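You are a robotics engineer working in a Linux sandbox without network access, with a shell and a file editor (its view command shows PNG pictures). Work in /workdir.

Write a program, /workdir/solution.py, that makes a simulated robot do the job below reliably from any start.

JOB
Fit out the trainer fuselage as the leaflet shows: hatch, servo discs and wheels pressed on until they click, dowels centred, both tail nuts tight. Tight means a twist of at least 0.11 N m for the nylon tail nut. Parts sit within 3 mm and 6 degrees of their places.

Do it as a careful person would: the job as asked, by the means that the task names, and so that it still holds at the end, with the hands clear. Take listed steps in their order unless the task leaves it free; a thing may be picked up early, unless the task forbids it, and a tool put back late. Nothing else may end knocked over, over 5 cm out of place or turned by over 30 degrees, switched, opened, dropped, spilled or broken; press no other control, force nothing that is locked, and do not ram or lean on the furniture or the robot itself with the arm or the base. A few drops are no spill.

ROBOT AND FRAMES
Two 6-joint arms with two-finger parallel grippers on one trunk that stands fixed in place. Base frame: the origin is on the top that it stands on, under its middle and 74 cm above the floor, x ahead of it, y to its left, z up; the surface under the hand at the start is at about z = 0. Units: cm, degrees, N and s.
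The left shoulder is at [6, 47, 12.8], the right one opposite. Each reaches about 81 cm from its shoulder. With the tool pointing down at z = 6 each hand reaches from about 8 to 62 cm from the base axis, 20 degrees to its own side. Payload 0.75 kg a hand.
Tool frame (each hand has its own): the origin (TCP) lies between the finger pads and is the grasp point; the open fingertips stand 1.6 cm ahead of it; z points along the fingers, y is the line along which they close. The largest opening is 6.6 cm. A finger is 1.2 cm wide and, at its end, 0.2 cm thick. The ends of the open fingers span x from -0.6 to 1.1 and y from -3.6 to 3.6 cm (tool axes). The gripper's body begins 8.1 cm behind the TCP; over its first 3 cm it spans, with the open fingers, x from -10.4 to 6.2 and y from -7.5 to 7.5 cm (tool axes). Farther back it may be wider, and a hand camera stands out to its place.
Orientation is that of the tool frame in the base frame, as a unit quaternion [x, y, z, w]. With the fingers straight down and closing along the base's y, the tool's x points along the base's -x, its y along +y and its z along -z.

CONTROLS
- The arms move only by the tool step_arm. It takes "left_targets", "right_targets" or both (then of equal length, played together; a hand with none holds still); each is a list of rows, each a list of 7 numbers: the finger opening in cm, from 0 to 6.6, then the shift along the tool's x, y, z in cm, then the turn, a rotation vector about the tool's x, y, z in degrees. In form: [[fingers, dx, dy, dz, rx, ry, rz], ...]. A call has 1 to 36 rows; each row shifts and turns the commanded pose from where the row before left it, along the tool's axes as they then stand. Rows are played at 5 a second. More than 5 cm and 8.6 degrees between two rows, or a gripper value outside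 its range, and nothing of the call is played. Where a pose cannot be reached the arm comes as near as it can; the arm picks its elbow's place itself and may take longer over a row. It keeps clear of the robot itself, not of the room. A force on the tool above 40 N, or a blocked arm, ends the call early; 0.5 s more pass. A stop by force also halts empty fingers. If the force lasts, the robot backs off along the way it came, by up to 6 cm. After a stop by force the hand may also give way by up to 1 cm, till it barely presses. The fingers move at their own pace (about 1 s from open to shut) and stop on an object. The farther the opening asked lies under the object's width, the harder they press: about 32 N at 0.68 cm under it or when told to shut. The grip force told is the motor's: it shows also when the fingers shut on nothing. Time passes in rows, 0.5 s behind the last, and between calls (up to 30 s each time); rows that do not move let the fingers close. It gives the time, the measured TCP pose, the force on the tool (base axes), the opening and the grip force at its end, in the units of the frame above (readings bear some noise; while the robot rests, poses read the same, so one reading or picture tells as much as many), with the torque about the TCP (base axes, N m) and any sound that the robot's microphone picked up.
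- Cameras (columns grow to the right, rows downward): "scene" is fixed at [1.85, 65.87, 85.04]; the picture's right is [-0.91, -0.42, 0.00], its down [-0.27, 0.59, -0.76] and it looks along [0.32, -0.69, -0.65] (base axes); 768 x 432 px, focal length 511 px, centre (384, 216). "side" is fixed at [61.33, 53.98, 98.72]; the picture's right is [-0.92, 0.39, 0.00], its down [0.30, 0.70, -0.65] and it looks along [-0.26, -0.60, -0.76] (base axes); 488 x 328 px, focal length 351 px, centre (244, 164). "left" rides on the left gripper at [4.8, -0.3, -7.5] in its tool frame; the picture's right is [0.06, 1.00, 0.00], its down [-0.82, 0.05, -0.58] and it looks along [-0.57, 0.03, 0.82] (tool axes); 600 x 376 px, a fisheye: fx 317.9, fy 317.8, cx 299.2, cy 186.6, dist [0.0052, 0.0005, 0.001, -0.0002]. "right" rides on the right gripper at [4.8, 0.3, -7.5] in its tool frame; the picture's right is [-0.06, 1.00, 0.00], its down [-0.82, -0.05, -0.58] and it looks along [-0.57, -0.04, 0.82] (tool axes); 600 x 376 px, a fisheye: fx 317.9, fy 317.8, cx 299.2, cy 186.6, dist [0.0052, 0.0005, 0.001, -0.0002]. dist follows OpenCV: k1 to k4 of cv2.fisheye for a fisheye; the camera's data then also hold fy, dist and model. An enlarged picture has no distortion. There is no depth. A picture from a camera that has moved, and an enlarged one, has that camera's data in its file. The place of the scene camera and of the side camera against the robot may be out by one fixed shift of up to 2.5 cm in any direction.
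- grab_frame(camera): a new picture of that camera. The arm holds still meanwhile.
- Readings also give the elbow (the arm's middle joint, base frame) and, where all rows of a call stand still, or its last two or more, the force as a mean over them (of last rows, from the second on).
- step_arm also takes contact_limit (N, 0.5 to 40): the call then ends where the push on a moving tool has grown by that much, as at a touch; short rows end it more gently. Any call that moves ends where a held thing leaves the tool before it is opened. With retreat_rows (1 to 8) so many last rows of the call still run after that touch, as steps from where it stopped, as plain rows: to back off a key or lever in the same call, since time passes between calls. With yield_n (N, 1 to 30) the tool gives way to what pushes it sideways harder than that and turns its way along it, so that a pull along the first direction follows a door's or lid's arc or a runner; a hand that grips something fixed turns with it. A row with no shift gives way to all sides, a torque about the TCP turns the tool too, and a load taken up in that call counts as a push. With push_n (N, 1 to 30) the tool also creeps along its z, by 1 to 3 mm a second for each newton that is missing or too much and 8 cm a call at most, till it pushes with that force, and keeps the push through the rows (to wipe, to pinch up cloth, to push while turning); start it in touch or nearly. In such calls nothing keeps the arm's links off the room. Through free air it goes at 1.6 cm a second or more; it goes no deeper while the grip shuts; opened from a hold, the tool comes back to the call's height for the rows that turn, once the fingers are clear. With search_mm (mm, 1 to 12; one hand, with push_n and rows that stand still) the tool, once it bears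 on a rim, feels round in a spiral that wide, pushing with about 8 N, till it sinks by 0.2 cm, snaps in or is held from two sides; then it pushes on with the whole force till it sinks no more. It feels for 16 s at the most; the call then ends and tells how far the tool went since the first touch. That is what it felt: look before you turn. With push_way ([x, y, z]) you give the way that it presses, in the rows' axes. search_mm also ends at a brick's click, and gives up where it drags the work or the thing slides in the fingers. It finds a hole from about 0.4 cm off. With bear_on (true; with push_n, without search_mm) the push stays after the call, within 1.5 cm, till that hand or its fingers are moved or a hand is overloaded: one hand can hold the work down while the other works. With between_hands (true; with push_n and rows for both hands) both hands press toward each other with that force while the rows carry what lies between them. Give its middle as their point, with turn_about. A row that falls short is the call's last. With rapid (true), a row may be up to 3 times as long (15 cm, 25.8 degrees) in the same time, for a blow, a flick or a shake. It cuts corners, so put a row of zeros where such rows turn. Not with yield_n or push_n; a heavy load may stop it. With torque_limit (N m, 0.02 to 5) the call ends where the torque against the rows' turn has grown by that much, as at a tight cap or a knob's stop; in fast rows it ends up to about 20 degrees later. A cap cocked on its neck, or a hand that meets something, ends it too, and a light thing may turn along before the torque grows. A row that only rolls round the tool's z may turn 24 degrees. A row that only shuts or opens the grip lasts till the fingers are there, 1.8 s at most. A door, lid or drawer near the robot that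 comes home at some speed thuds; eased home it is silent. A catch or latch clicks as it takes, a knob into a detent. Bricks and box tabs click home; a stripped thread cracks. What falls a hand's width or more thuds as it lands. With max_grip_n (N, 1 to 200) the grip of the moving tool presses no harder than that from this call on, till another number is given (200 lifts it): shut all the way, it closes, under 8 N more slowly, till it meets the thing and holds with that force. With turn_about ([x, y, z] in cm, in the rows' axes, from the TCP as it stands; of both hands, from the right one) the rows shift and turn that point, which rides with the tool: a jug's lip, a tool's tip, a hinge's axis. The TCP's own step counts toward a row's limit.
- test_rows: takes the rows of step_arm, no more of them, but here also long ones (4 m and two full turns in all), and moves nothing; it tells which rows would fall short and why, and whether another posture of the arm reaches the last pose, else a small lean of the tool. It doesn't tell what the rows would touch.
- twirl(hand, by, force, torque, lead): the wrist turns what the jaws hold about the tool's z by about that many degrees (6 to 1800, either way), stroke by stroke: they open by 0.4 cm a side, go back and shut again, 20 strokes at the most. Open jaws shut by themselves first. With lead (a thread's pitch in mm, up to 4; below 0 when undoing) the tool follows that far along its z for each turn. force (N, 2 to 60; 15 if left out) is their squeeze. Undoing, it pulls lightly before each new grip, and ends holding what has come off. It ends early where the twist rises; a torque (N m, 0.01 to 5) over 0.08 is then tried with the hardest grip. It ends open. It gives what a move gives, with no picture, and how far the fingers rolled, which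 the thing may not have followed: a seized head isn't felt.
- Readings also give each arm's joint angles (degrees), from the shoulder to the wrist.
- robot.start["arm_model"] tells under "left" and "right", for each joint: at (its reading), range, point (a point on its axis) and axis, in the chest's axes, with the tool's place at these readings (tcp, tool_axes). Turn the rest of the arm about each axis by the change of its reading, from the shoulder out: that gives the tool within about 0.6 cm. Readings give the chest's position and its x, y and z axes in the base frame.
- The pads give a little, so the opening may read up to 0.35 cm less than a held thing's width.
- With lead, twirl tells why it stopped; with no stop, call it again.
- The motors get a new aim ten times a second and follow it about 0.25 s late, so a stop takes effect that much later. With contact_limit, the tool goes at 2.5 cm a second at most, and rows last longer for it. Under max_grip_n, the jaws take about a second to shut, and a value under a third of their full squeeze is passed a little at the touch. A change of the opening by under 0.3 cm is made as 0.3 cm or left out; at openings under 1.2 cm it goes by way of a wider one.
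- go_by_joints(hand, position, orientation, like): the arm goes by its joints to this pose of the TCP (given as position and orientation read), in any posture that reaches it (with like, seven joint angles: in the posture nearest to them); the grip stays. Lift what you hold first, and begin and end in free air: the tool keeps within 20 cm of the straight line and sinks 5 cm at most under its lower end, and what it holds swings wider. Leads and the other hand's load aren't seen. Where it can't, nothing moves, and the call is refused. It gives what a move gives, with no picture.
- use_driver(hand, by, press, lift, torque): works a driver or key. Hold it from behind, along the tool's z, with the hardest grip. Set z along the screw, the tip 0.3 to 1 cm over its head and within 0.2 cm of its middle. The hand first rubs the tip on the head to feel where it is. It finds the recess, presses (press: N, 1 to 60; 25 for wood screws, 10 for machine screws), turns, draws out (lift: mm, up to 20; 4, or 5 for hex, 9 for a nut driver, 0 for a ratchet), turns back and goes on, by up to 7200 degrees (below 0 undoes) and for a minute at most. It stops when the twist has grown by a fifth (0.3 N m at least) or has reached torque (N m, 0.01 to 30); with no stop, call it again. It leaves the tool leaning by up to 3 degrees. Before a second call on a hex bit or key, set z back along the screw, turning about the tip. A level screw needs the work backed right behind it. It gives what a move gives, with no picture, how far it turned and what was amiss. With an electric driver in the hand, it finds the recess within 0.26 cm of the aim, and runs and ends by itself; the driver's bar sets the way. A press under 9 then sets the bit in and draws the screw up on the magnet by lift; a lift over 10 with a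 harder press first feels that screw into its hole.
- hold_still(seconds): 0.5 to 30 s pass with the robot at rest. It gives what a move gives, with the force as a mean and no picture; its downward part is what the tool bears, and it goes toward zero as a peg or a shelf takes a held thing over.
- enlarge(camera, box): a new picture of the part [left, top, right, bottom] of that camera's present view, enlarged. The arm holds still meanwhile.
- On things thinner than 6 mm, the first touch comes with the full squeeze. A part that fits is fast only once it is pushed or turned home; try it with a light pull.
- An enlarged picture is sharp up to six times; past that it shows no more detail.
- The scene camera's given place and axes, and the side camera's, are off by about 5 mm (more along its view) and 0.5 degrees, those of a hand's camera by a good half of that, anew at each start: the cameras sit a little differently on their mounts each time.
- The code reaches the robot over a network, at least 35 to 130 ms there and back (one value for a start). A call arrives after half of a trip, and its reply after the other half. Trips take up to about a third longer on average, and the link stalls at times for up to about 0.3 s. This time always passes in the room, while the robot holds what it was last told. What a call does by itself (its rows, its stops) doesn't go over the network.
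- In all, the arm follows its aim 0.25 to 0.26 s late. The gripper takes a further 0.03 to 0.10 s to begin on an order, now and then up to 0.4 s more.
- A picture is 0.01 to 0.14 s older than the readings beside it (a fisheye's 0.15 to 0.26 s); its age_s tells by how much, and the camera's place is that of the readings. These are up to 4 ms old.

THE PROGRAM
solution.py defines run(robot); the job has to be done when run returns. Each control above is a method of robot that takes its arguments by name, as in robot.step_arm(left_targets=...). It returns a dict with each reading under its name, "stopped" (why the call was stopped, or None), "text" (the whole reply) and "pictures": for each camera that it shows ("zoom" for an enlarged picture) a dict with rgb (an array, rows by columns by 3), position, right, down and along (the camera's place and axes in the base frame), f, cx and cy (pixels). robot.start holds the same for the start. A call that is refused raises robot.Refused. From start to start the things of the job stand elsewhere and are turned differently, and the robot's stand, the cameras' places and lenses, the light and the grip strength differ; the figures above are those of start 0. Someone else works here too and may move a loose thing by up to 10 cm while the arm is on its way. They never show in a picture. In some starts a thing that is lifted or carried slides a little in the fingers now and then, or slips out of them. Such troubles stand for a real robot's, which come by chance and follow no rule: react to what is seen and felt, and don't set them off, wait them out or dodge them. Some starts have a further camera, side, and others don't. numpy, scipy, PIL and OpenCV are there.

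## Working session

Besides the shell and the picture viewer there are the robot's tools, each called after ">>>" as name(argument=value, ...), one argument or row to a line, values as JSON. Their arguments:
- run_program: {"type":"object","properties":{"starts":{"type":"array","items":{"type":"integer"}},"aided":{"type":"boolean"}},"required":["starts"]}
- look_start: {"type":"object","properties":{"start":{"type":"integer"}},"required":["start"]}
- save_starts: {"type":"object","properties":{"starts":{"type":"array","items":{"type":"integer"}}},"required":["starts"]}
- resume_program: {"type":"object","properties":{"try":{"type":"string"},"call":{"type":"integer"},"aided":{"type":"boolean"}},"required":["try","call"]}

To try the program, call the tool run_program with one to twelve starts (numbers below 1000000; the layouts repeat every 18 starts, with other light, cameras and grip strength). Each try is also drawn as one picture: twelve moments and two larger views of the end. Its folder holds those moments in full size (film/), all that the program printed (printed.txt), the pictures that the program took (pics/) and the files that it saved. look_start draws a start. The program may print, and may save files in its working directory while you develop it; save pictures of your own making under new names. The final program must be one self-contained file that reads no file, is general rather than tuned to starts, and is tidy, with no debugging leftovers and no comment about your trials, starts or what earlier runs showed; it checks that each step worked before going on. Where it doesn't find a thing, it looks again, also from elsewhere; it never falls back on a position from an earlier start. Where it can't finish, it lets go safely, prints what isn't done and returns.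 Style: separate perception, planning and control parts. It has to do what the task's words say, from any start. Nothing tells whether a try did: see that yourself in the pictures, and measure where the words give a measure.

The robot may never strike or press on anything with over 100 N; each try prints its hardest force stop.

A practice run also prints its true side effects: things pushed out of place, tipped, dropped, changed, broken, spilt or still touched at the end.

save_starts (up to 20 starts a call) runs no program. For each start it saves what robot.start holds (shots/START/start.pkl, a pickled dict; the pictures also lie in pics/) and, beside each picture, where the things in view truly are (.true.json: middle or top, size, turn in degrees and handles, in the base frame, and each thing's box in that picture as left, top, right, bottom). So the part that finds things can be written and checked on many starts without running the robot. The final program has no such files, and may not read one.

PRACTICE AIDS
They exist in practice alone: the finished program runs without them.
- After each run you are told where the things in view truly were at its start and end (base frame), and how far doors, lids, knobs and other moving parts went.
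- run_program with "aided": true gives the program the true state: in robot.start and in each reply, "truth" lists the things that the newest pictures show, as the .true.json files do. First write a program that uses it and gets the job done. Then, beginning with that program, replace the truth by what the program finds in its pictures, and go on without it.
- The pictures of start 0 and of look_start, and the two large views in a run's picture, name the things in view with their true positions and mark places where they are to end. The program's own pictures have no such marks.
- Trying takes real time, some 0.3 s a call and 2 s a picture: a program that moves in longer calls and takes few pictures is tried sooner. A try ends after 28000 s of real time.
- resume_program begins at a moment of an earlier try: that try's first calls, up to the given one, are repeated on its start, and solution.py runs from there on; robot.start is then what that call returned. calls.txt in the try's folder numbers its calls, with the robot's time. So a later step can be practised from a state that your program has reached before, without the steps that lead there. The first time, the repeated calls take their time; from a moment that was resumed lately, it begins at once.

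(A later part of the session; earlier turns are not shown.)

```bash
cd /workdir && cat src/52_grips.py src/50_room.py
```

```text
# ======================================================================================================
# PLANNING: how parts are held and where they go
# ======================================================================================================
MAX_OPENING, NUT_OPENING = 6.6, 2.7


class Grip:
    """A pose of the tool in a part's frame. The fingertips go `depth` past the point; they close along the part's y
    turned by `yaw`, and the tool is tilted about that line. `cost` tells how much less sure the hold is."""

    def __init__(self, point, yaw, tilt, width, depth=0.0, cost=0.0, slant=0.0, aside=0.3):
        self.tool = pose(point) @ spin("z", yaw) @ spin("x", slant) @ spin("y", 180 - tilt) @ shift(-aside, 0, depth - 1.6)
        self.width, self.cost = width, cost + (tilt / 45) ** 2
        self.open, self.loose = min(MAX_OPENING, width + 1.6), min(MAX_OPENING, max(width + 0.7, 1.3))


def upright_grips(point, yaw, width, steepest=45, cost=0.0):
    """Grips from above, either way round, with the lowest corner of the fingertips at the point's height."""
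    return [Grip(point + 0.5 * abs(np.sin(np.radians(tilt))) * UP, yaw + turn, tilt, width, cost=cost)
            for turn in (0, 180) for tilt in np.arange(-steepest, steepest + 1, 7.5)]


def tailplane_grips():
    """Across the chord near either tip; slanted ones keep the hand off a wall."""
    return [Grip((x, side * y, 0.3), yaw, tilt, width, 0.75 + 0.018 * abs(slant), cost + abs(slant) / 5, slant)
            for x, y, width, cost in ((-0.62, 9.5, 5.95, 0), (-0.75, 11, 5.7, 0.5)) for side in (1, -1) for yaw in (90, 270)
            for tilt in (-30, -15, 0, 15, 30) for slant in (-18, -15, -11, -6, 0, 6, 11, 15, 18)]


def fin_grips():
    """By its faces, low or high; or, with less of a hold, by its edges near the top."""
    return (upright_grips((-0.5, 0, 4.0), 0, 0.52, 60) + upright_grips((-1.8, 0, 7.5), 0, 0.52, 60, 0.5)
            + upright_grips((-1.9, 0, 8.4), 90, 4.9, 52.5, 5))


def nut_grip(tilt):
    """The lowest corner of the fingertips stays just above the nut's foot, and passes it the more the tool leans."""
    sine, cosine = np.sin(np.radians(tilt)), np.cos(np.radians(tilt))
    return Grip((0.5 * sine * abs(sine), 0, 0.75), 0, tilt, 1.8, (0.52 - 0.5 * abs(sine)) / cosine)


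GRIPS = {
    TANK: upright_grips((0, 0, 2.4), 0, 4.0),
    HATCH: upright_grips((0, 0, 1.15), 0, 1.6) + upright_grips((0, 0, 1.15), 90, 3.4, 37.5, 0.3),
    PACK: upright_grips((0, 0, 1.9), 90, 3.0),
    RECEIVER: upright_grips((0, 0, 1.0), 90, 2.8),
    SERVO: upright_grips((0, 0, 2.75), 90, 2.0),
    DISC: upright_grips((0, 0, 0.15), 0, 2.4, 30),
    DOWEL: [Grip((0, 5.2, 0), 270, tilt, 0.6, 0.5) for tilt in range(0, 61, 10)],
    TAILPLANE: tailplane_grips(),
    FIN: fin_grips(),
    NUT: [nut_grip(tilt) for tilt in range(-60, 61, 5)],
    WHEEL: [Grip((0, 0, 0), 90, tilt, 2 * WHEEL_RADIUS, 0.8, aside=0.5) for tilt in (-24, -16, *range(-10, 11, 2), 16, 24)],
}


def likenesses(kind):
    """The turns of a round part after which it is as it was."""
    if kind in (DOWEL, WHEEL):
        return np.array([spin("z", flip) @ spin("y", roll) for flip in (0, 180) for roll in range(-72, 73, 3 if kind is WHEEL else 72)])
    return np.array([spin("z", turn) for turn in range(0, 360, 360 if kind.period else 15)])


class Gate:
    """A narrow place that a part enters when it is `before` short of its seat. It finds its way in if its `points`
    come within `capture` of their places; with a `pivot` it can only be swung about that."""

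    def __init__(self, before, capture, points=((0, 0, 0),), pivot=None):
        self.before, self.capture, self.points, self.pivot = before, capture, np.array(points, float), pivot


class Seat:
    """A part's place. It goes in along `way` through its gates, is in the open from `clear` before it, and may have
    to be pressed till it clicks. Where there is no room for the hand, it is let go `short` of its place and shoved."""

    def __init__(self, name, kind, position, gates, clear, way=-UP, clicks=False, short=0.0):
        self.name, self.kind, self.pose, self.way = name, kind, pose(position), np.array(way, float)
        self.gates, self.depth, self.clear, self.clicks, self.short = gates, gates[0].before, clear, clicks, short

    def before(self, distance):
        return pose(-distance * self.way)


def ends(x, y):
    return (x, y, 0), (-x, -y, 0)


SERVO_SEAT, DOWEL_TIP = TRAY - FLANGE, [(0, -DOWEL_HALF_LENGTH, 0)]
SEATS = [
    Seat("tank", TANK, (-6.85, 0, BAY_FLOOR), [Gate(0.7, 0.3, ends(4, 0))], 5.8),
    Seat("hatch", HATCH, (-6.25, 0, RIM - 0.48), [Gate(0.48, 0.15, ends(5, 0))], 2.5, clicks=True),
    Seat("battery pack", PACK, (POCKETS[0][0], 0, 9.6), [Gate(1.8, 0.2, ends(0, 2.5))], 4.3),
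    Seat("receiver", RECEIVER, (POCKETS[1][0], 0, 10.6), [Gate(0.8, 0.13, ends(0, 2))], 3.3),
    *[Seat(f"servo {n}", SERVO, (POCKETS[n + 1][0], 0, SERVO_SEAT), [Gate(FLANGE, 0.13, ends(0, 2))], 5.0) for n in (1, 2, 3)],
    *[Seat(f"servo disc {n}", DISC, (POCKETS[n + 1][0], SHAFT_Y, SERVO_SEAT + 3.8), [Gate(0.4, 0.1)], 2.0, clicks=True)
      for n in (1, 2, 3)],
    *[Seat(f"{name} dowel", DOWEL, (x, 0, DOWEL_HEIGHT),
           [Gate(DOWEL_HALF_LENGTH + 4, 0.11, DOWEL_TIP), Gate(DOWEL_HALF_LENGTH - 3.6, 0.11, DOWEL_TIP, (0, 1.6, 0))], 11.5, (0, -1, 0))
      for name, x in zip(("front", "rear"), DOWEL_HOLES)],
    Seat("tailplane", TAILPLANE, (STUD_X, 0, TAIL_SEAT), [Gate(STUD_TOP - TAIL_SEAT, 0.13, ends(0, STUD_Y))], 3.8),
    Seat("fin", FIN, (STUD_X, 0, TAIL_SEAT + 0.6), [Gate(STUD_TOP - TAIL_SEAT - 0.6, 0.13, ends(0, STUD_Y))], 3.2),
    *[Seat(f"{name} tail nut", NUT, (STUD_X, side * STUD_Y, TAIL_SEAT + 1), [Gate(STUD_TOP - TAIL_SEAT - 1, 0.11)], 2.8)
      for name, side in zip(SIDES, (1, -1))],
    *[Seat(f"{name} wheel", WHEEL, (AXLE_X, side * (COLLAR_Y + WHEEL_HALF_WIDTH), AXLE_Z),
           [Gate(AXLE_END - COLLAR_Y, 0.13, [(0, -side * WHEEL_HALF_WIDTH, 0)])], 2.7, (0, -side, 0), clicks=True, short=short)
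      for name, side, short in (("right", -1, 1.1), ("left", 1, 0))],
]


class Aims:
    """Small offsets at which a gate may truly lie; each try that fails makes those near it less likely."""

    def __init__(self, seat, gate, count=300):
        self.way, self.gate, entry = seat.way, gate, seat.before(gate.before) @ seat.pose
        self.points, across = apply(entry, gate.points), 1 - np.abs(seat.way)
        if gate.pivot is None:
            centre, spread = self.points.mean(0), np.r_[0.11 * across, np.radians(0.9) * seat.way * (len(self.points) > 1)]
        else:
            centre, spread = apply(entry, gate.pivot), np.r_[0, 0, 0, np.radians(1.2) * across]
        twists = np.vstack([np.zeros(6), RANDOM.normal(size=(count, 6)) * spread])
        self.offsets = [pose(centre) @ twist_pose(twist) @ pose(-centre) for twist in twists]
        self.places, self.chances = np.array([apply(offset, self.points) for offset in self.offsets]), np.ones(count + 1)

    def reach(self, places):
        apart = np.linalg.norm(np.cross(self.places - places[..., None, :, :], self.way), axis=-1).max(-1)
        return 1 / (1 + (apart / self.gate.capture) ** 4)

    def best(self):
        return self.offsets[np.argmax(self.reach(self.places) @ self.chances) if self.chances.min() < 1 else 0]

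    def rule_out(self, offset):
        self.chances *= 1 - 0.85 * self.reach(apply(offset, self.points))


# ======================================================================================================
# PLANNING: room to move
# ======================================================================================================
def skin(solids, spacing, margin=0.0):
    """Balls (x, y, z, radius) spread over the surface of solids."""
    points = []
    for solid in solids:
        for corners in solid.points[ConvexHull(solid.points).simplices]:
            n = int(1.5 * np.linalg.norm(corners - np.roll(corners, 1, 0), axis=1).max() / spacing) + 1
            points.append(np.array([(i, j, n - i - j) for i in range(n + 1) for j in range(n + 1 - i)]) @ corners / n)
    points = np.vstack(points)
    points = points[np.argsort(-np.linalg.norm(points - points.mean(0), axis=1))]
    points = points[np.unique(np.floor(points / spacing), axis=0, return_index=True)[1]]
    return np.c_[points, np.full(len(points), margin)]


def moved_balls(matrix, balls):
    return np.c_[apply(matrix, balls[:, :3]), balls[:, 3]]


FINGER_BALLS = np.vstack([skin(finger_shape(0)[:1], 0.55), skin(finger_shape(0)[1:2], 1.2)])
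FINGER_BALLS[:, 3] = 0.03 * (1.6 - FINGER_BALLS[:, 2])
BODY_BALLS = skin(gripper_shape(), 1.5, 0.4)


def hand_balls(opening):
    finger = FINGER_BALLS + [0, opening / 2, 0, 0]
    return np.vstack([finger, finger * [1, -1, 1, 1]])


def arm_balls(links):
    """The upper arm and the forearm, from the frames of the joints."""
    shoulder, elbow, wrist = links[[1, 2, 4], :3, 3]
    knuckle = shoulder + links[1, :3, 2] * (links[1, :3, 2] @ (elbow - shoulder))
    housing = [point + side * links[1, :3, 1] for point in (knuckle, elbow) for side in (2, -2)]
    return np.c_[np.vstack([np.linspace(shoulder, knuckle, 7)[3:], housing, np.linspace(elbow, wrist, 8)]), np.full(16, 4.2)]


class Room:
    """Solids to keep clear of."""

    def __init__(self, solids):
        self.solids = [solid.prepare() for solid in solids]
        self.low = np.array([solid.points.min(0) for solid in self.solids])
        self.high = np.array([solid.points.max(0) for solid in self.solids])

    def gap(self, balls, most):
        """The least distance between balls and solids, as far as it is less than `most`."""
        points, radii = balls[:, :3], balls[:, 3]
        low, high = (points - radii[:, None]).min(0), (points + radii[:, None]).max(0)
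        apart = np.linalg.norm(np.maximum(np.maximum(self.low - high, low - self.high), 0), axis=1)
        for index in np.argsort(apart):
            if apart[index] >= max(most, 1e-6):
                break
            beyond = np.maximum(self.low[index] - points, points - self.high[index])
            boxed = np.maximum(beyond, 0)
            boxed = np.sqrt(np.einsum("ij,ij->i", boxed, boxed))
            near = np.nonzero(boxed - radii < max(most, 1e-6))[0]
            if len(near):
                planes = self.solids[index].planes
                distance = (points[near] @ planes[:, :3].T + planes[:, 3]).max(1)
                most = min(most, (np.where(boxed[near] > 0, np.maximum(distance, boxed[near]), distance) - radii[near]).min())
        return most

    def hand_gap(self, tool, opening, most):
        return self.gap(moved_balls(tool, BODY_BALLS), self.gap(moved_balls(tool, hand_balls(opening)), most))
```

```bash
cd /workdir && cat src/10_geometry.py src/15_arm.py src/20_solids.py src/30_shapes.py src/32_parts.py
```

```text
import copy
import itertools

import cv2
import numpy as np
from scipy import ndimage
from scipy.spatial import ConvexHull
from scipy.spatial.transform import Rotation

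# ======================================================================================================
# GEOMETRY  (centimetres and degrees; a pose is a 4 x 4 matrix)
# ======================================================================================================
UP = np.array([0.0, 0.0, 1.0])
RANDOM = np.random.default_rng(1)


def pose(position=(0, 0, 0), turn=None):
    matrix = np.eye(4)
    matrix[:3, 3] = position
    if turn is not None:
        matrix[:3, :3] = turn
    return matrix


def shift(x=0.0, y=0.0, z=0.0):
    return pose((x, y, z))


def spin(axis, degrees):
    """A turn about "x", "y", "z" or a unit vector."""
    axis = np.eye(3)["xyz".index(axis)] if isinstance(axis, str) else np.asarray(axis, float)
    return pose(turn=turn_matrix(axis * np.radians(degrees)))


def turn_matrix(vector):
    return cv2.Rodrigues(np.asarray(vector, float))[0]


def turn_vector(matrix):
    return Rotation.from_matrix(matrix[:3, :3]).as_rotvec()


def inverse(matrix):
    return pose(-matrix[:3, :3].T @ matrix[:3, 3], matrix[:3, :3].T)


def apply(matrix, points):
    return np.asarray(points, float) @ matrix[:3, :3].T + matrix[:3, 3]


def unit(vector):
    vector = np.asarray(vector, float)
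    return vector / np.maximum(np.linalg.norm(vector, axis=-1, keepdims=True), 1e-12)


def angle_between(first, second):
    return np.degrees(np.linalg.norm(turn_vector(inverse(first) @ second)))


def heading(matrix):
    return np.degrees(np.arctan2(matrix[1, 0], matrix[0, 0]))


def lean(matrix):
    return np.degrees(np.arccos(np.clip(matrix[2, 2], -1, 1)))


def wrap(degrees, period=360.0):
    return (degrees + period / 2) % period - period / 2


def blend(first, second, share):
    turn = first[:3, :3] @ turn_matrix(share * turn_vector(inverse(first) @ second))
    return pose(first[:3, 3] + share * (second[:3, 3] - first[:3, 3]), turn)


def twist_pose(twist):
    """The small motion [shift, turn in radians] as a pose."""
    return pose(twist[:3], turn_matrix(twist[3:]))


def pose_twist(matrix):
    return np.r_[matrix[:3, 3], turn_vector(matrix)]


def adjoint(matrix):
    """Carries a twist from a frame into the frame in which that one has this pose."""
    turn, (x, y, z) = matrix[:3, :3], matrix[:3, 3]
    result = np.kron(np.eye(2), turn)
    result[:3, 3:] = np.array([[0, -z, y], [z, 0, -x], [-y, x, 0]]) @ turn
    return result


def doubt(shifts, turns, frame=None):
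    """Covariance of a twist with these deviations (cm, degrees) along and about the axes of a frame."""
    spread = np.r_[np.broadcast_to(shifts, 3), np.radians(np.broadcast_to(turns, 3))]
    root = np.diag(spread) if frame is None else adjoint(frame) * spread
    return root @ root.T


def carried(covariance, frame):
    return adjoint(frame) @ covariance @ adjoint(frame).T



# ======================================================================================================
# KINEMATICS
# ======================================================================================================
class Kinematics:
    """Waist, shoulder, elbow and a roll-pitch-roll wrist, with the lengths and limits of the robot's arm model."""

    def __init__(self, start, side):
        model, joints = start["arm_model"][side], [0, 1, 3, 4, 5, 6]
        points = np.array(model["point"])
        upper = points[3] - points[1]
        self.shoulder = points[1] + [0, 0, start["chest position"][2]]
        self.lengths = np.linalg.norm([upper, points[5] - points[3], model["tcp"] - points[5]], axis=1)
        self.bend = np.degrees(np.arctan2(np.cross(UP, upper) @ model["axis"][1], upper[2])) - model["at"][1]
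        self.limits = np.array(model["range"])[joints]

    def frames(self, joints):
        """The frames of the six joints, then the tool's."""
        upper = self.lengths[0] * np.array([np.sin(np.radians(self.bend)), 0, np.cos(np.radians(self.bend))])
        links = [self.shoulder, 0 * UP, upper, self.lengths[1] * UP, 0 * UP, 0 * UP]
        frames = [np.eye(4)]
        for link, axis, angle in zip(links, "zyyzyz", joints):
            frames.append(frames[-1] @ pose(link) @ spin(axis, angle))
        return frames[1:] + [frames[-1] @ shift(z=self.lengths[2])]

    def tool(self, joints):
        return self.frames(joints)[-1]

    def twists(self, joints):
        """The motion of the tool, as a twist in the base frame, for one degree of each joint (columns)."""
        axes = [(frame[:3, 3], frame[:3, "xyz".index(axis)]) for frame, axis in zip(self.frames(joints), "zyyzyz")]
        return np.radians([np.r_[np.cross(point, axis), axis] for point, axis in axes]).T

    def solve(self, tools):
        """Joint angles for tool poses, with the elbow up and the wrist bent down; NaN where they are too far."""
        upper, fore, hand = self.lengths
        x, y, z = np.moveaxis(tools[..., :3, 3] - hand * tools[..., :3, 2] - self.shoulder, -1, 0)
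        waist, distance = np.arctan2(y, x), np.sqrt(x * x + y * y + z * z)
        with np.errstate(invalid="ignore"):
            fold = np.arccos((distance ** 2 - upper ** 2 - fore ** 2) / (2 * upper * fore))
        raised = np.arctan2(np.hypot(x, y), z) - np.arctan2(fore * np.sin(fold), upper + fore * np.cos(fold))
        c, s, cp, sp = np.cos(waist), np.sin(waist), np.cos(raised + fold), np.sin(raised + fold)
        forearm = np.moveaxis(np.array([[c * cp, s * cp, -sp], [-s, c, 0 * c], [c * sp, s * sp, cp]]), (0, 1), (-2, -1))
        w = forearm @ tools[..., :3, :3]
        wrist = np.arctan2(w[..., 1, 2], w[..., 0, 2]), np.arccos(w[..., 2, 2].clip(-1, 1)), np.arctan2(w[..., 2, 1], -w[..., 2, 0])
        return np.degrees(np.stack([waist, raised, fold, *wrist], axis=-1)) + [0, -self.bend, self.bend, 0, 0, 0]

    @staticmethod
    def sweep(first, second):
        """Roughly how many centimetres the hand travels between two sets of joint angles."""
        return np.linalg.norm((second - first) * [0.85, 0.85, 0.7, 0.35, 0.35, 0.2])

    def slack(self, joints):
        """Degrees left to the nearest joint limit, stretched elbow or straight wrist; below zero out of reach."""
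        low = np.maximum(self.limits[:, 0], [-110, -180, self.bend + 12, -110, 14, -180])
        high = np.minimum(self.limits[:, 1], [110, 180, 165, 110, 180, 180])
        return np.nan_to_num(np.minimum(joints - low, high - joints).min(-1), nan=-90)

# ======================================================================================================
# SHAPES: everything is a union of convex solids
# ======================================================================================================
COLOURS = {
    "mat": (90, 108, 100), "red": (170, 48, 44), "white": (215, 217, 217), "ply": (185, 165, 126),
    "brown": (82, 58, 42), "black": (36, 37, 38), "foam": (46, 46, 54), "navy": (24, 28, 66),
    "blue": (48, 76, 146), "yellow": (200, 158, 40), "slate": (66, 71, 76), "rack": (94, 106, 122),
    "cream": (218, 217, 202), "beech": (134, 102, 70), "brass": (140, 122, 80), "lining": (176, 174, 168),
    "steel": (150, 152, 156), "hole": (70, 70, 70),
}
COLOUR_NAMES = list(COLOURS)
LOG_COLOURS = np.log(np.array(list(COLOURS.values())) + 20.0)
CHANGEABLE = np.array([name in ("steel", "brass", "hole") for name in COLOUR_NAMES])
DULL = np.array([name in ("steel", "hole", "lining", "slate") for name in COLOUR_NAMES])


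class Solid:
    """The convex hull of points. `faces` gives other colours by outward direction; a solid that is not `traced`
    hides what lies behind it but its own outline is not looked for."""

    def __init__(self, points, colour, faces=(), traced=True):
        self.points = np.asarray(points, float)
        self.colour, self.faces, self.traced = colour, faces, traced
        self.planes = None

    def prepare(self):
        if self.planes is not None:
            return self
        hull = ConvexHull(self.points)
        _, first, face = np.unique(np.round(hull.equations, 5) + 0.0, axis=0, return_index=True, return_inverse=True)
        self.planes, face = hull.equations[first], face.ravel()
        facet, corner = np.nonzero(face[:, None] < face[hull.neighbors])
        self.ends = np.c_[hull.simplices[facet, (corner + 1) % 3], hull.simplices[facet, (corner + 2) % 3]]
        self.sides = np.c_[face[facet], face[hull.neighbors[facet, corner]]]
        normals = self.planes[:, :3]
        self.sharp = np.sum(normals[self.sides[:, 0]] * normals[self.sides[:, 1]], axis=1) < 0.6
        self.paint = np.full(len(normals), COLOUR_NAMES.index(self.colour))
        for direction, colour in self.faces:
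            self.paint[normals @ direction > 0.9] = COLOUR_NAMES.index(colour)
        self.centre = (self.points.min(0) + self.points.max(0)) / 2
        self.radius = np.linalg.norm(self.points - self.centre, axis=1).max()
        return self

    def moved(self, matrix, traced=None):
        other = copy.copy(self.prepare())
        other.points, other.centre = apply(matrix, self.points), apply(matrix, self.centre)
        normals = self.planes[:, :3] @ matrix[:3, :3].T
        other.planes = np.c_[normals, self.planes[:, 3] - normals @ matrix[:3, 3]]
        other.traced = self.traced if traced is None else self.traced and traced
        return other


def placed(solids, matrix, traced=None):
    return [solid.moved(matrix, traced) for solid in solids]


def span(size):
    return (-size / 2, size / 2) if np.isscalar(size) else size


def box(x, y, z, colour, rounding=0.0, **more):
    """Each extent is a pair of bounds, or a width about zero."""
    low, high = np.sort([span(x), span(y), span(z)], axis=1).T
    signs = np.array(list(itertools.product((-1, 1), repeat=3)))
    corners = np.where(signs < 0, low + rounding, high - rounding)
    if rounding:
        octant = unit([p for p in itertools.product(range(5), repeat=3) if sum(p) == 4])
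        corners = (corners[:, None] + rounding * signs[:, None] * octant).reshape(-1, 3)
    return Solid(corners, colour, **more)


def prism(outline, axis, bounds, colour, **more):
    return Solid([np.insert(np.array(p, float), "xyz".index(axis), b) for b in span(bounds) for p in outline], colour, **more)


def turned(profile, axis, centre, colour, sides=24, **more):
    """A turned solid from (radius, place along the axis) pairs; `centre` holds the two other coordinates."""
    angles = np.arange(sides) * 2 * np.pi / sides
    ring = np.c_[np.cos(angles), np.sin(angles)]
    points = [np.insert(ring * radius + centre, "xyz".index(axis), at, axis=1) for radius, at in profile]
    return Solid(np.vstack(points), colour, **more)


def rod(radius, axis, centre, bounds, colour, **more):
    return turned([(radius, at) for at in span(bounds)], axis, centre, colour, **more)


def cast(solids, rays):
    """Depth, colour index and normal of what rays from the origin meet first."""
    depth, paint, normal = np.full(len(rays), np.inf), np.zeros(len(rays), int), np.zeros((len(rays), 3))
    directions = unit(rays)
    for solid in solids:
        reach = solid.centre @ solid.centre - solid.radius ** 2
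        near = np.nonzero(directions @ solid.centre > np.sqrt(reach))[0] if reach > 0 else np.arange(len(rays))
        if not len(near):
            continue
        slope = rays[near] @ solid.planes[:, :3].T
        slope[slope == 0] = 1e-12
        crossing = -solid.planes[:, 3] / slope
        entries = np.where(slope < 0, crossing, -np.inf)
        face = entries.argmax(1)
        entry = entries[np.arange(len(near)), face]
        hit = (entry < np.where(slope > 0, crossing, np.inf).min(1)) & (entry > 0) & (entry < depth[near])
        depth[near[hit]], paint[near[hit]] = entry[hit], solid.paint[face[hit]]
        normal[near[hit]] = solid.planes[face[hit], :3]
    return depth, paint, normal


# The fuselage's frame: origin on the table under the firewall, x towards the nose, y to the aircraft's left.
RIM, TRAY, BAY_FLOOR, TAIL_SEAT = 13.0, 11.4, 8.2, 13.2
POCKETS = ((-16.0, 1.55, 2.65), (-21.0, 1.45, 2.3), (-25.5, 1.05, 2.05), (-29.9, 1.05, 2.05), (-34.3, 1.05, 2.05))
DOWEL_HOLES, DOWEL_HEIGHT = (-13.4, -37.6), 12.1
STUD_X, STUD_Y, STUD_TOP = -55.35, 3.3, 15.43
AXLE_X, AXLE_Z, COLLAR_Y, AXLE_END = -9.5, 4.0, 8.8, 11.0
END_WALL, BACK_WALL, TAPE_LINE = -76.5, -30.5, 26.0


def fuselage_shape():
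    tray = dict(z=(TRAY - 0.5, TRAY), colour="brown", faces=[(UP, "ply")])
    solids = [box(x, 7.2, (6, RIM), "ply") for x in ((-0.5, 0), (-12.5, -12), (-39, -38.5))]
    front = -12.5
    for x, half_length, half_width in POCKETS:
        solids.append(box((x + half_length, front), 7.2, **tray))
        front = x - half_length
        solids += [box((front, x + half_length), (side * half_width, side * 3.6), **tray) for side in (1, -1)]
    solids += [
        box((-38.5, front), 7.2, **tray),
        box((-23.5, -12.5), 7.2, (6, 9.9), "foam", traced=False),
        box((-38.5, -23.5), 7.2, (6, 6.4), "foam", traced=False),
        box((-12, -0.5), 7.2, (6, BAY_FLOOR), "ply"),
        box((-2.5, -2.0), 4.3, (BAY_FLOOR, 8.9), "black"),
        box((-11.7, -11.2), 4.3, (BAY_FLOOR, 8.9), "black"),
        Solid([(x, side * y, z) for x, y, heights in ((-39, 4, (6, RIM)), (-59.3, 0.9, (11, 12.92)))
               for side in (1, -1) for z in heights], "red"),
        box((STUD_X - 3, STUD_X + 3), 9.04, (12.92, TAIL_SEAT), "ply"),
        box((-45.5, -1.5), 11.0, (0, 1), "brown"),
        rod(1.4, "z", (2.2, 0), (9, 14.4), "steel", sides=12, traced=False),
        box((0, 5.7), 3.6, (8, 11), "steel", traced=False),
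        turned([(1.8, 5.7), (1.7, 6.85), (1.2, 8), (0.1, 9.2)], "x", (0, 10), "red", sides=16),
        prism([(y, edge * z) for y, z in ((-10.5, 0.1), (-7, 0.9), (7, 0.9), (10.5, 0.1)) for edge in (1, -1)], "x", 0.7, "black",
              traced=False).moved(shift(6.33, 0, 10) @ spin("x", -17)),
    ]
    for x in (-4.0, -32.5):
        solids.append(box((x - 0.75, x + 0.75), 8.0, (1, 6), "brown"))
        solids += [box((x - 0.75, x + 0.75), (side * 4.02, side * 5.2), (1, 8.5), "brown") for side in (1, -1)]
    for side in (1, -1):
        outward = np.array([0, side, 0])
        leg = (AXLE_X - 1.1, AXLE_X + 1.1)
        solids += [
            box((-39, 0), (side * 3.6, side * 4.01), (6, RIM), "ply", faces=[(outward, "white"), (-outward, "lining")]),
            box((-39, 0), (side * 4.0, side * 4.015), (8.72, 10.62), "red"),
            box((-39, 0), (side * 4.0, side * 4.015), (7.88, 8.32), "navy"),
            box((-5.23, -2.0), (side * 2.12, side * 2.63), (BAY_FLOOR, 8.9), "black"),
            box((-11.7, -8.46), (side * 2.12, side * 2.63), (BAY_FLOOR, 8.9), "black"),
            turned([(0.2, TAIL_SEAT), (0.2, STUD_TOP - 0.15), (0.11, STUD_TOP)], "z", (STUD_X, side * STUD_Y), "steel", sides=12),
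            prism([(side * 3.5, 6.1), (side * 8.5, 5.13), (side * 8.5, 4.83), (side * 3.5, 5.8)], "x", leg, "steel"),
            box(leg, (side * 8.2, side * 8.5), (3.0, 5.13), "steel"),
            rod(0.5, "y", (AXLE_X, AXLE_Z), (side * 8.5, side * COLLAR_Y), "steel", sides=16),
            turned([(0.19, side * COLLAR_Y), (0.19, side * (AXLE_END - 0.2)), (0.1, side * AXLE_END)], "y", (AXLE_X, AXLE_Z),
                   "steel", sides=12),
        ]
        solids += [rod(0.35, "y", (x, DOWEL_HEIGHT), (side * 3.595, side * 4.015), "hole") for x in DOWEL_HOLES]
    return solids


def bench_shape():
    """The table, the walls, the leaflets' stands and the other kit beyond the tape."""
    easel = [(-12.9, 0), (-12.9, 9.5), (-25.6, 38.2), (BACK_WALL, 38.2), (BACK_WALL, 0)]
    return [
        box((-90, 90), (-50, 70), (-9, 0), "mat"), box((-99, END_WALL), (-50, 90), (0, 120), "lining"),
        box((-90, 90), (-50, BACK_WALL), (0, 120), "lining"), prism(easel, "x", (-58.6, -16.2), "white"),
        prism(easel, "x", (35, 80), "white"), box((TAPE_LINE + 2.5, 80), (-14, 22), (0, 4), "beech"),
        box((34, 80), (-14, 22), (0, 9), "black")]


class Kind:
    """A sort of thing. Its frame lies under its middle, x forward; it looks the same after `period` degrees about z.
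    `mark` is the colour by which it is first noticed; `stand` is what it is laid out on, at the height `raised`."""

    def __init__(self, name, solids, mark, period=360, stand=(), raised=0.0):
        self.name, self.solids, self.mark, self.period = name, solids, COLOUR_NAMES.index(mark), period
        self.stand, self.rests = stand, [shift(z=raised)]
        self.points = np.vstack([solid.points for solid in solids])
        self.centre = (self.points.min(0) + self.points.max(0)) / 2
        self.radius = np.linalg.norm(self.points - self.centre, axis=1).max()
        self.marked_area = max(ConvexHull(solid.points[:, :2]).volume for solid in solids if solid.colour == mark)


def mirrored(outline):
    return [(x, side * y) for x, y in outline for side in (1, -1)]


def bore(radius, centre, top):
    return rod(radius, "z", centre, (top - 0.1, top + 0.004), "hole", sides=16)


SHAFT_Y, SHAFT_TOP, FLANGE = 1.0, 4.2, 2.62
WHEEL_RADIUS, WHEEL_HALF_WIDTH, DOWEL_HALF_LENGTH = 2.75, 0.87, 5.8
TYRE = [(WHEEL_RADIUS - 0.6 + 0.6 * np.cos(a), WHEEL_HALF_WIDTH * np.sin(a)) for a in np.radians(np.arange(-90, 91, 22.5))]

FUSELAGE = Kind("fuselage", fuselage_shape(), "red")
TANK = Kind("tank", [
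    box(8.6, 4, (0, 3.8), "cream", 0.6), rod(0.87, "x", (0, 2.38), (4.3, 4.8), "black"),
    prism([(2.41, 0), (1.01, 0.8), (1.01, -0.8)], "z", (3.7, 3.804), "red"),
    *[rod(0.16, "x", (y, 2.35), (4.3, 5.6), "brass", sides=8) for y in (0.4, -0.4)]], "cream")
HATCH = Kind("hatch", [
    box(12.4, 8, (0.48, 0.96), "red", 0.18), box(3.4, 1.6, (0.7, 2.2), "white", 0.26),
    box(10.8, 6.9, (0, 0.48), "ply", traced=False)], "red", 180)
PACK = Kind("battery pack", [box(3, 5.2, (0, 2.8), "yellow", 0.37)], "yellow", 180)
RECEIVER = Kind("receiver", [box(2.8, 4.5, (0, 1.8), "slate", 0.18), box(2.2, 3.8, (1.7, 1.82), "white")], "white", 180)
SERVO = Kind("servo", [
    box(2, 4, (0, 3.6), "blue", 0.15), box(1.9, 5.4, (FLANGE, 2.83), "blue"), rod(0.8, "z", (0, SHAFT_Y), (3.5, 3.8), "blue"),
    turned([(0.26, 3.8), (0.26, 4.12), (0.2, SHAFT_TOP)], "z", (0, SHAFT_Y), "brass", sides=12)], "blue")
DISC = Kind("servo disc", [
    turned([(1.16, 0.38), (1.2, 0.42), (1.2, 0.8), (1.16, 0.84)], "z", (0, 0), "white", sides=32),
    rod(0.6, "z", (0, 0), (0, 0.38), "white"), turned([(0.3, 0.84), (0.24, 0.92)], "z", (0, 0), "steel", sides=16)], "white", 0)
DOWEL = Kind("dowel", [
    turned([(0.22, -DOWEL_HALF_LENGTH), (0.3, -5.68), (0.3, 5.68), (0.22, DOWEL_HALF_LENGTH)], "y", (0, 0), "beech", sides=12)],
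    "beech", 180, [box(2, (side * 3, side * 4.1), (-1.9, -0.1), "rack") for side in (1, -1)] + [box(3.3, 8.2, (-1.9, -1.6), "rack")], 1.9)
TAILPLANE = Kind("tailplane", [
    prism(mirrored([(4.0, 0), (1.8, 12), (0.6, 13), (-2.8, 13), (-3.6, 12.2)]), "z", (0, 0.6), "white"),
    *[box((-3.5, 1.7), (side * 8.6, side * 11.4), (0.5, 0.604), "red") for side in (1, -1)],
    *[bore(0.26, (0, side * STUD_Y), 0.6) for side in (1, -1)]], "white", 360, [box(4, 16, (-1.8, 0), "rack")], 1.8)
FIN = Kind("fin", [
    box(4, 9, (0, 0.4), "brown", faces=[(UP, "ply")]),
    prism([(4.0, 0.4), (-0.2, 10.4), (-1.2, 11.2), (-3.6, 11.2), (-4.4, 10), (-3.8, 0.4)], "y", 0.52, "red"),
    box((-3.9, 0.5), 0.53, (6.78, 8.2), "white"), *[bore(0.26, (0, side * STUD_Y), 0.4) for side in (1, -1)]], "red")
NUT = Kind("tail nut", [rod(0.9, "z", (0, 0), (0, 1.1), "black"), bore(0.24, (0, 0), 1.1)], "black", 0)
WHEEL = Kind("wheel", [
    turned(TYRE, "y", (0, 0), "black"), rod(1.48, "y", (0, 0), 1.75, "lining"), rod(0.25, "y", (0, 0), 1.76, "hole", sides=12)],
    "black", 180, [box(4.2, 2.9, (-3.05, -2.15), "rack"), box(8.6, 3.7, (-3.05, -2.75), "rack")], 3.05)


def finger_shape(opening):
    """Both fingers in the tool's frame."""
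    root = [(-1.93, 0.49, -3.2), (1.73, 0.28, -3.2), (-2.1, 2.3, -3.2), (1.78, 2.36, -3.2)]
    tip = [(x, y, 1.6) for x in (-0.14, 0.87) for y in (-0.016, 0.15)]
    bulge = [(-2.57, 0.67, -5), (-2.57, 2.7, -5), (2.62, 0.8, -4.45), (2.62, 2.63, -4.45), (2.8, 0.8, -5.2), (2.8, 2.7, -5.2)]
    bulge += [(x, y, -8) for x in (-2, 2) for y in (0.45, 2.7)]
    return [Solid([(x, side * (y + opening / 2), z) for x, y, z in points], "black")
            for side in (1, -1) for points in (root + tip, root + bulge)]


def gripper_shape():
    """The gripper behind the fingers: rail, camera and its stalk, motor, the block on its back, and the wrist."""
    rail = prism([(-1.9, -8), (1.9, -8), (-3, -10.4), (2.8, -10.4)], "y", 15, "black")
    extents = [((2.8, 6.2), 2.8, (-9.7, -7.2)), ((-4, 1.5), 3.6, (-17, -10)), ((-11, -4), 5.6, (-14, -9.7)), (8, 8, (-24, -14))]
    return [rail] + [box(*extent, "black") for extent in extents]
```

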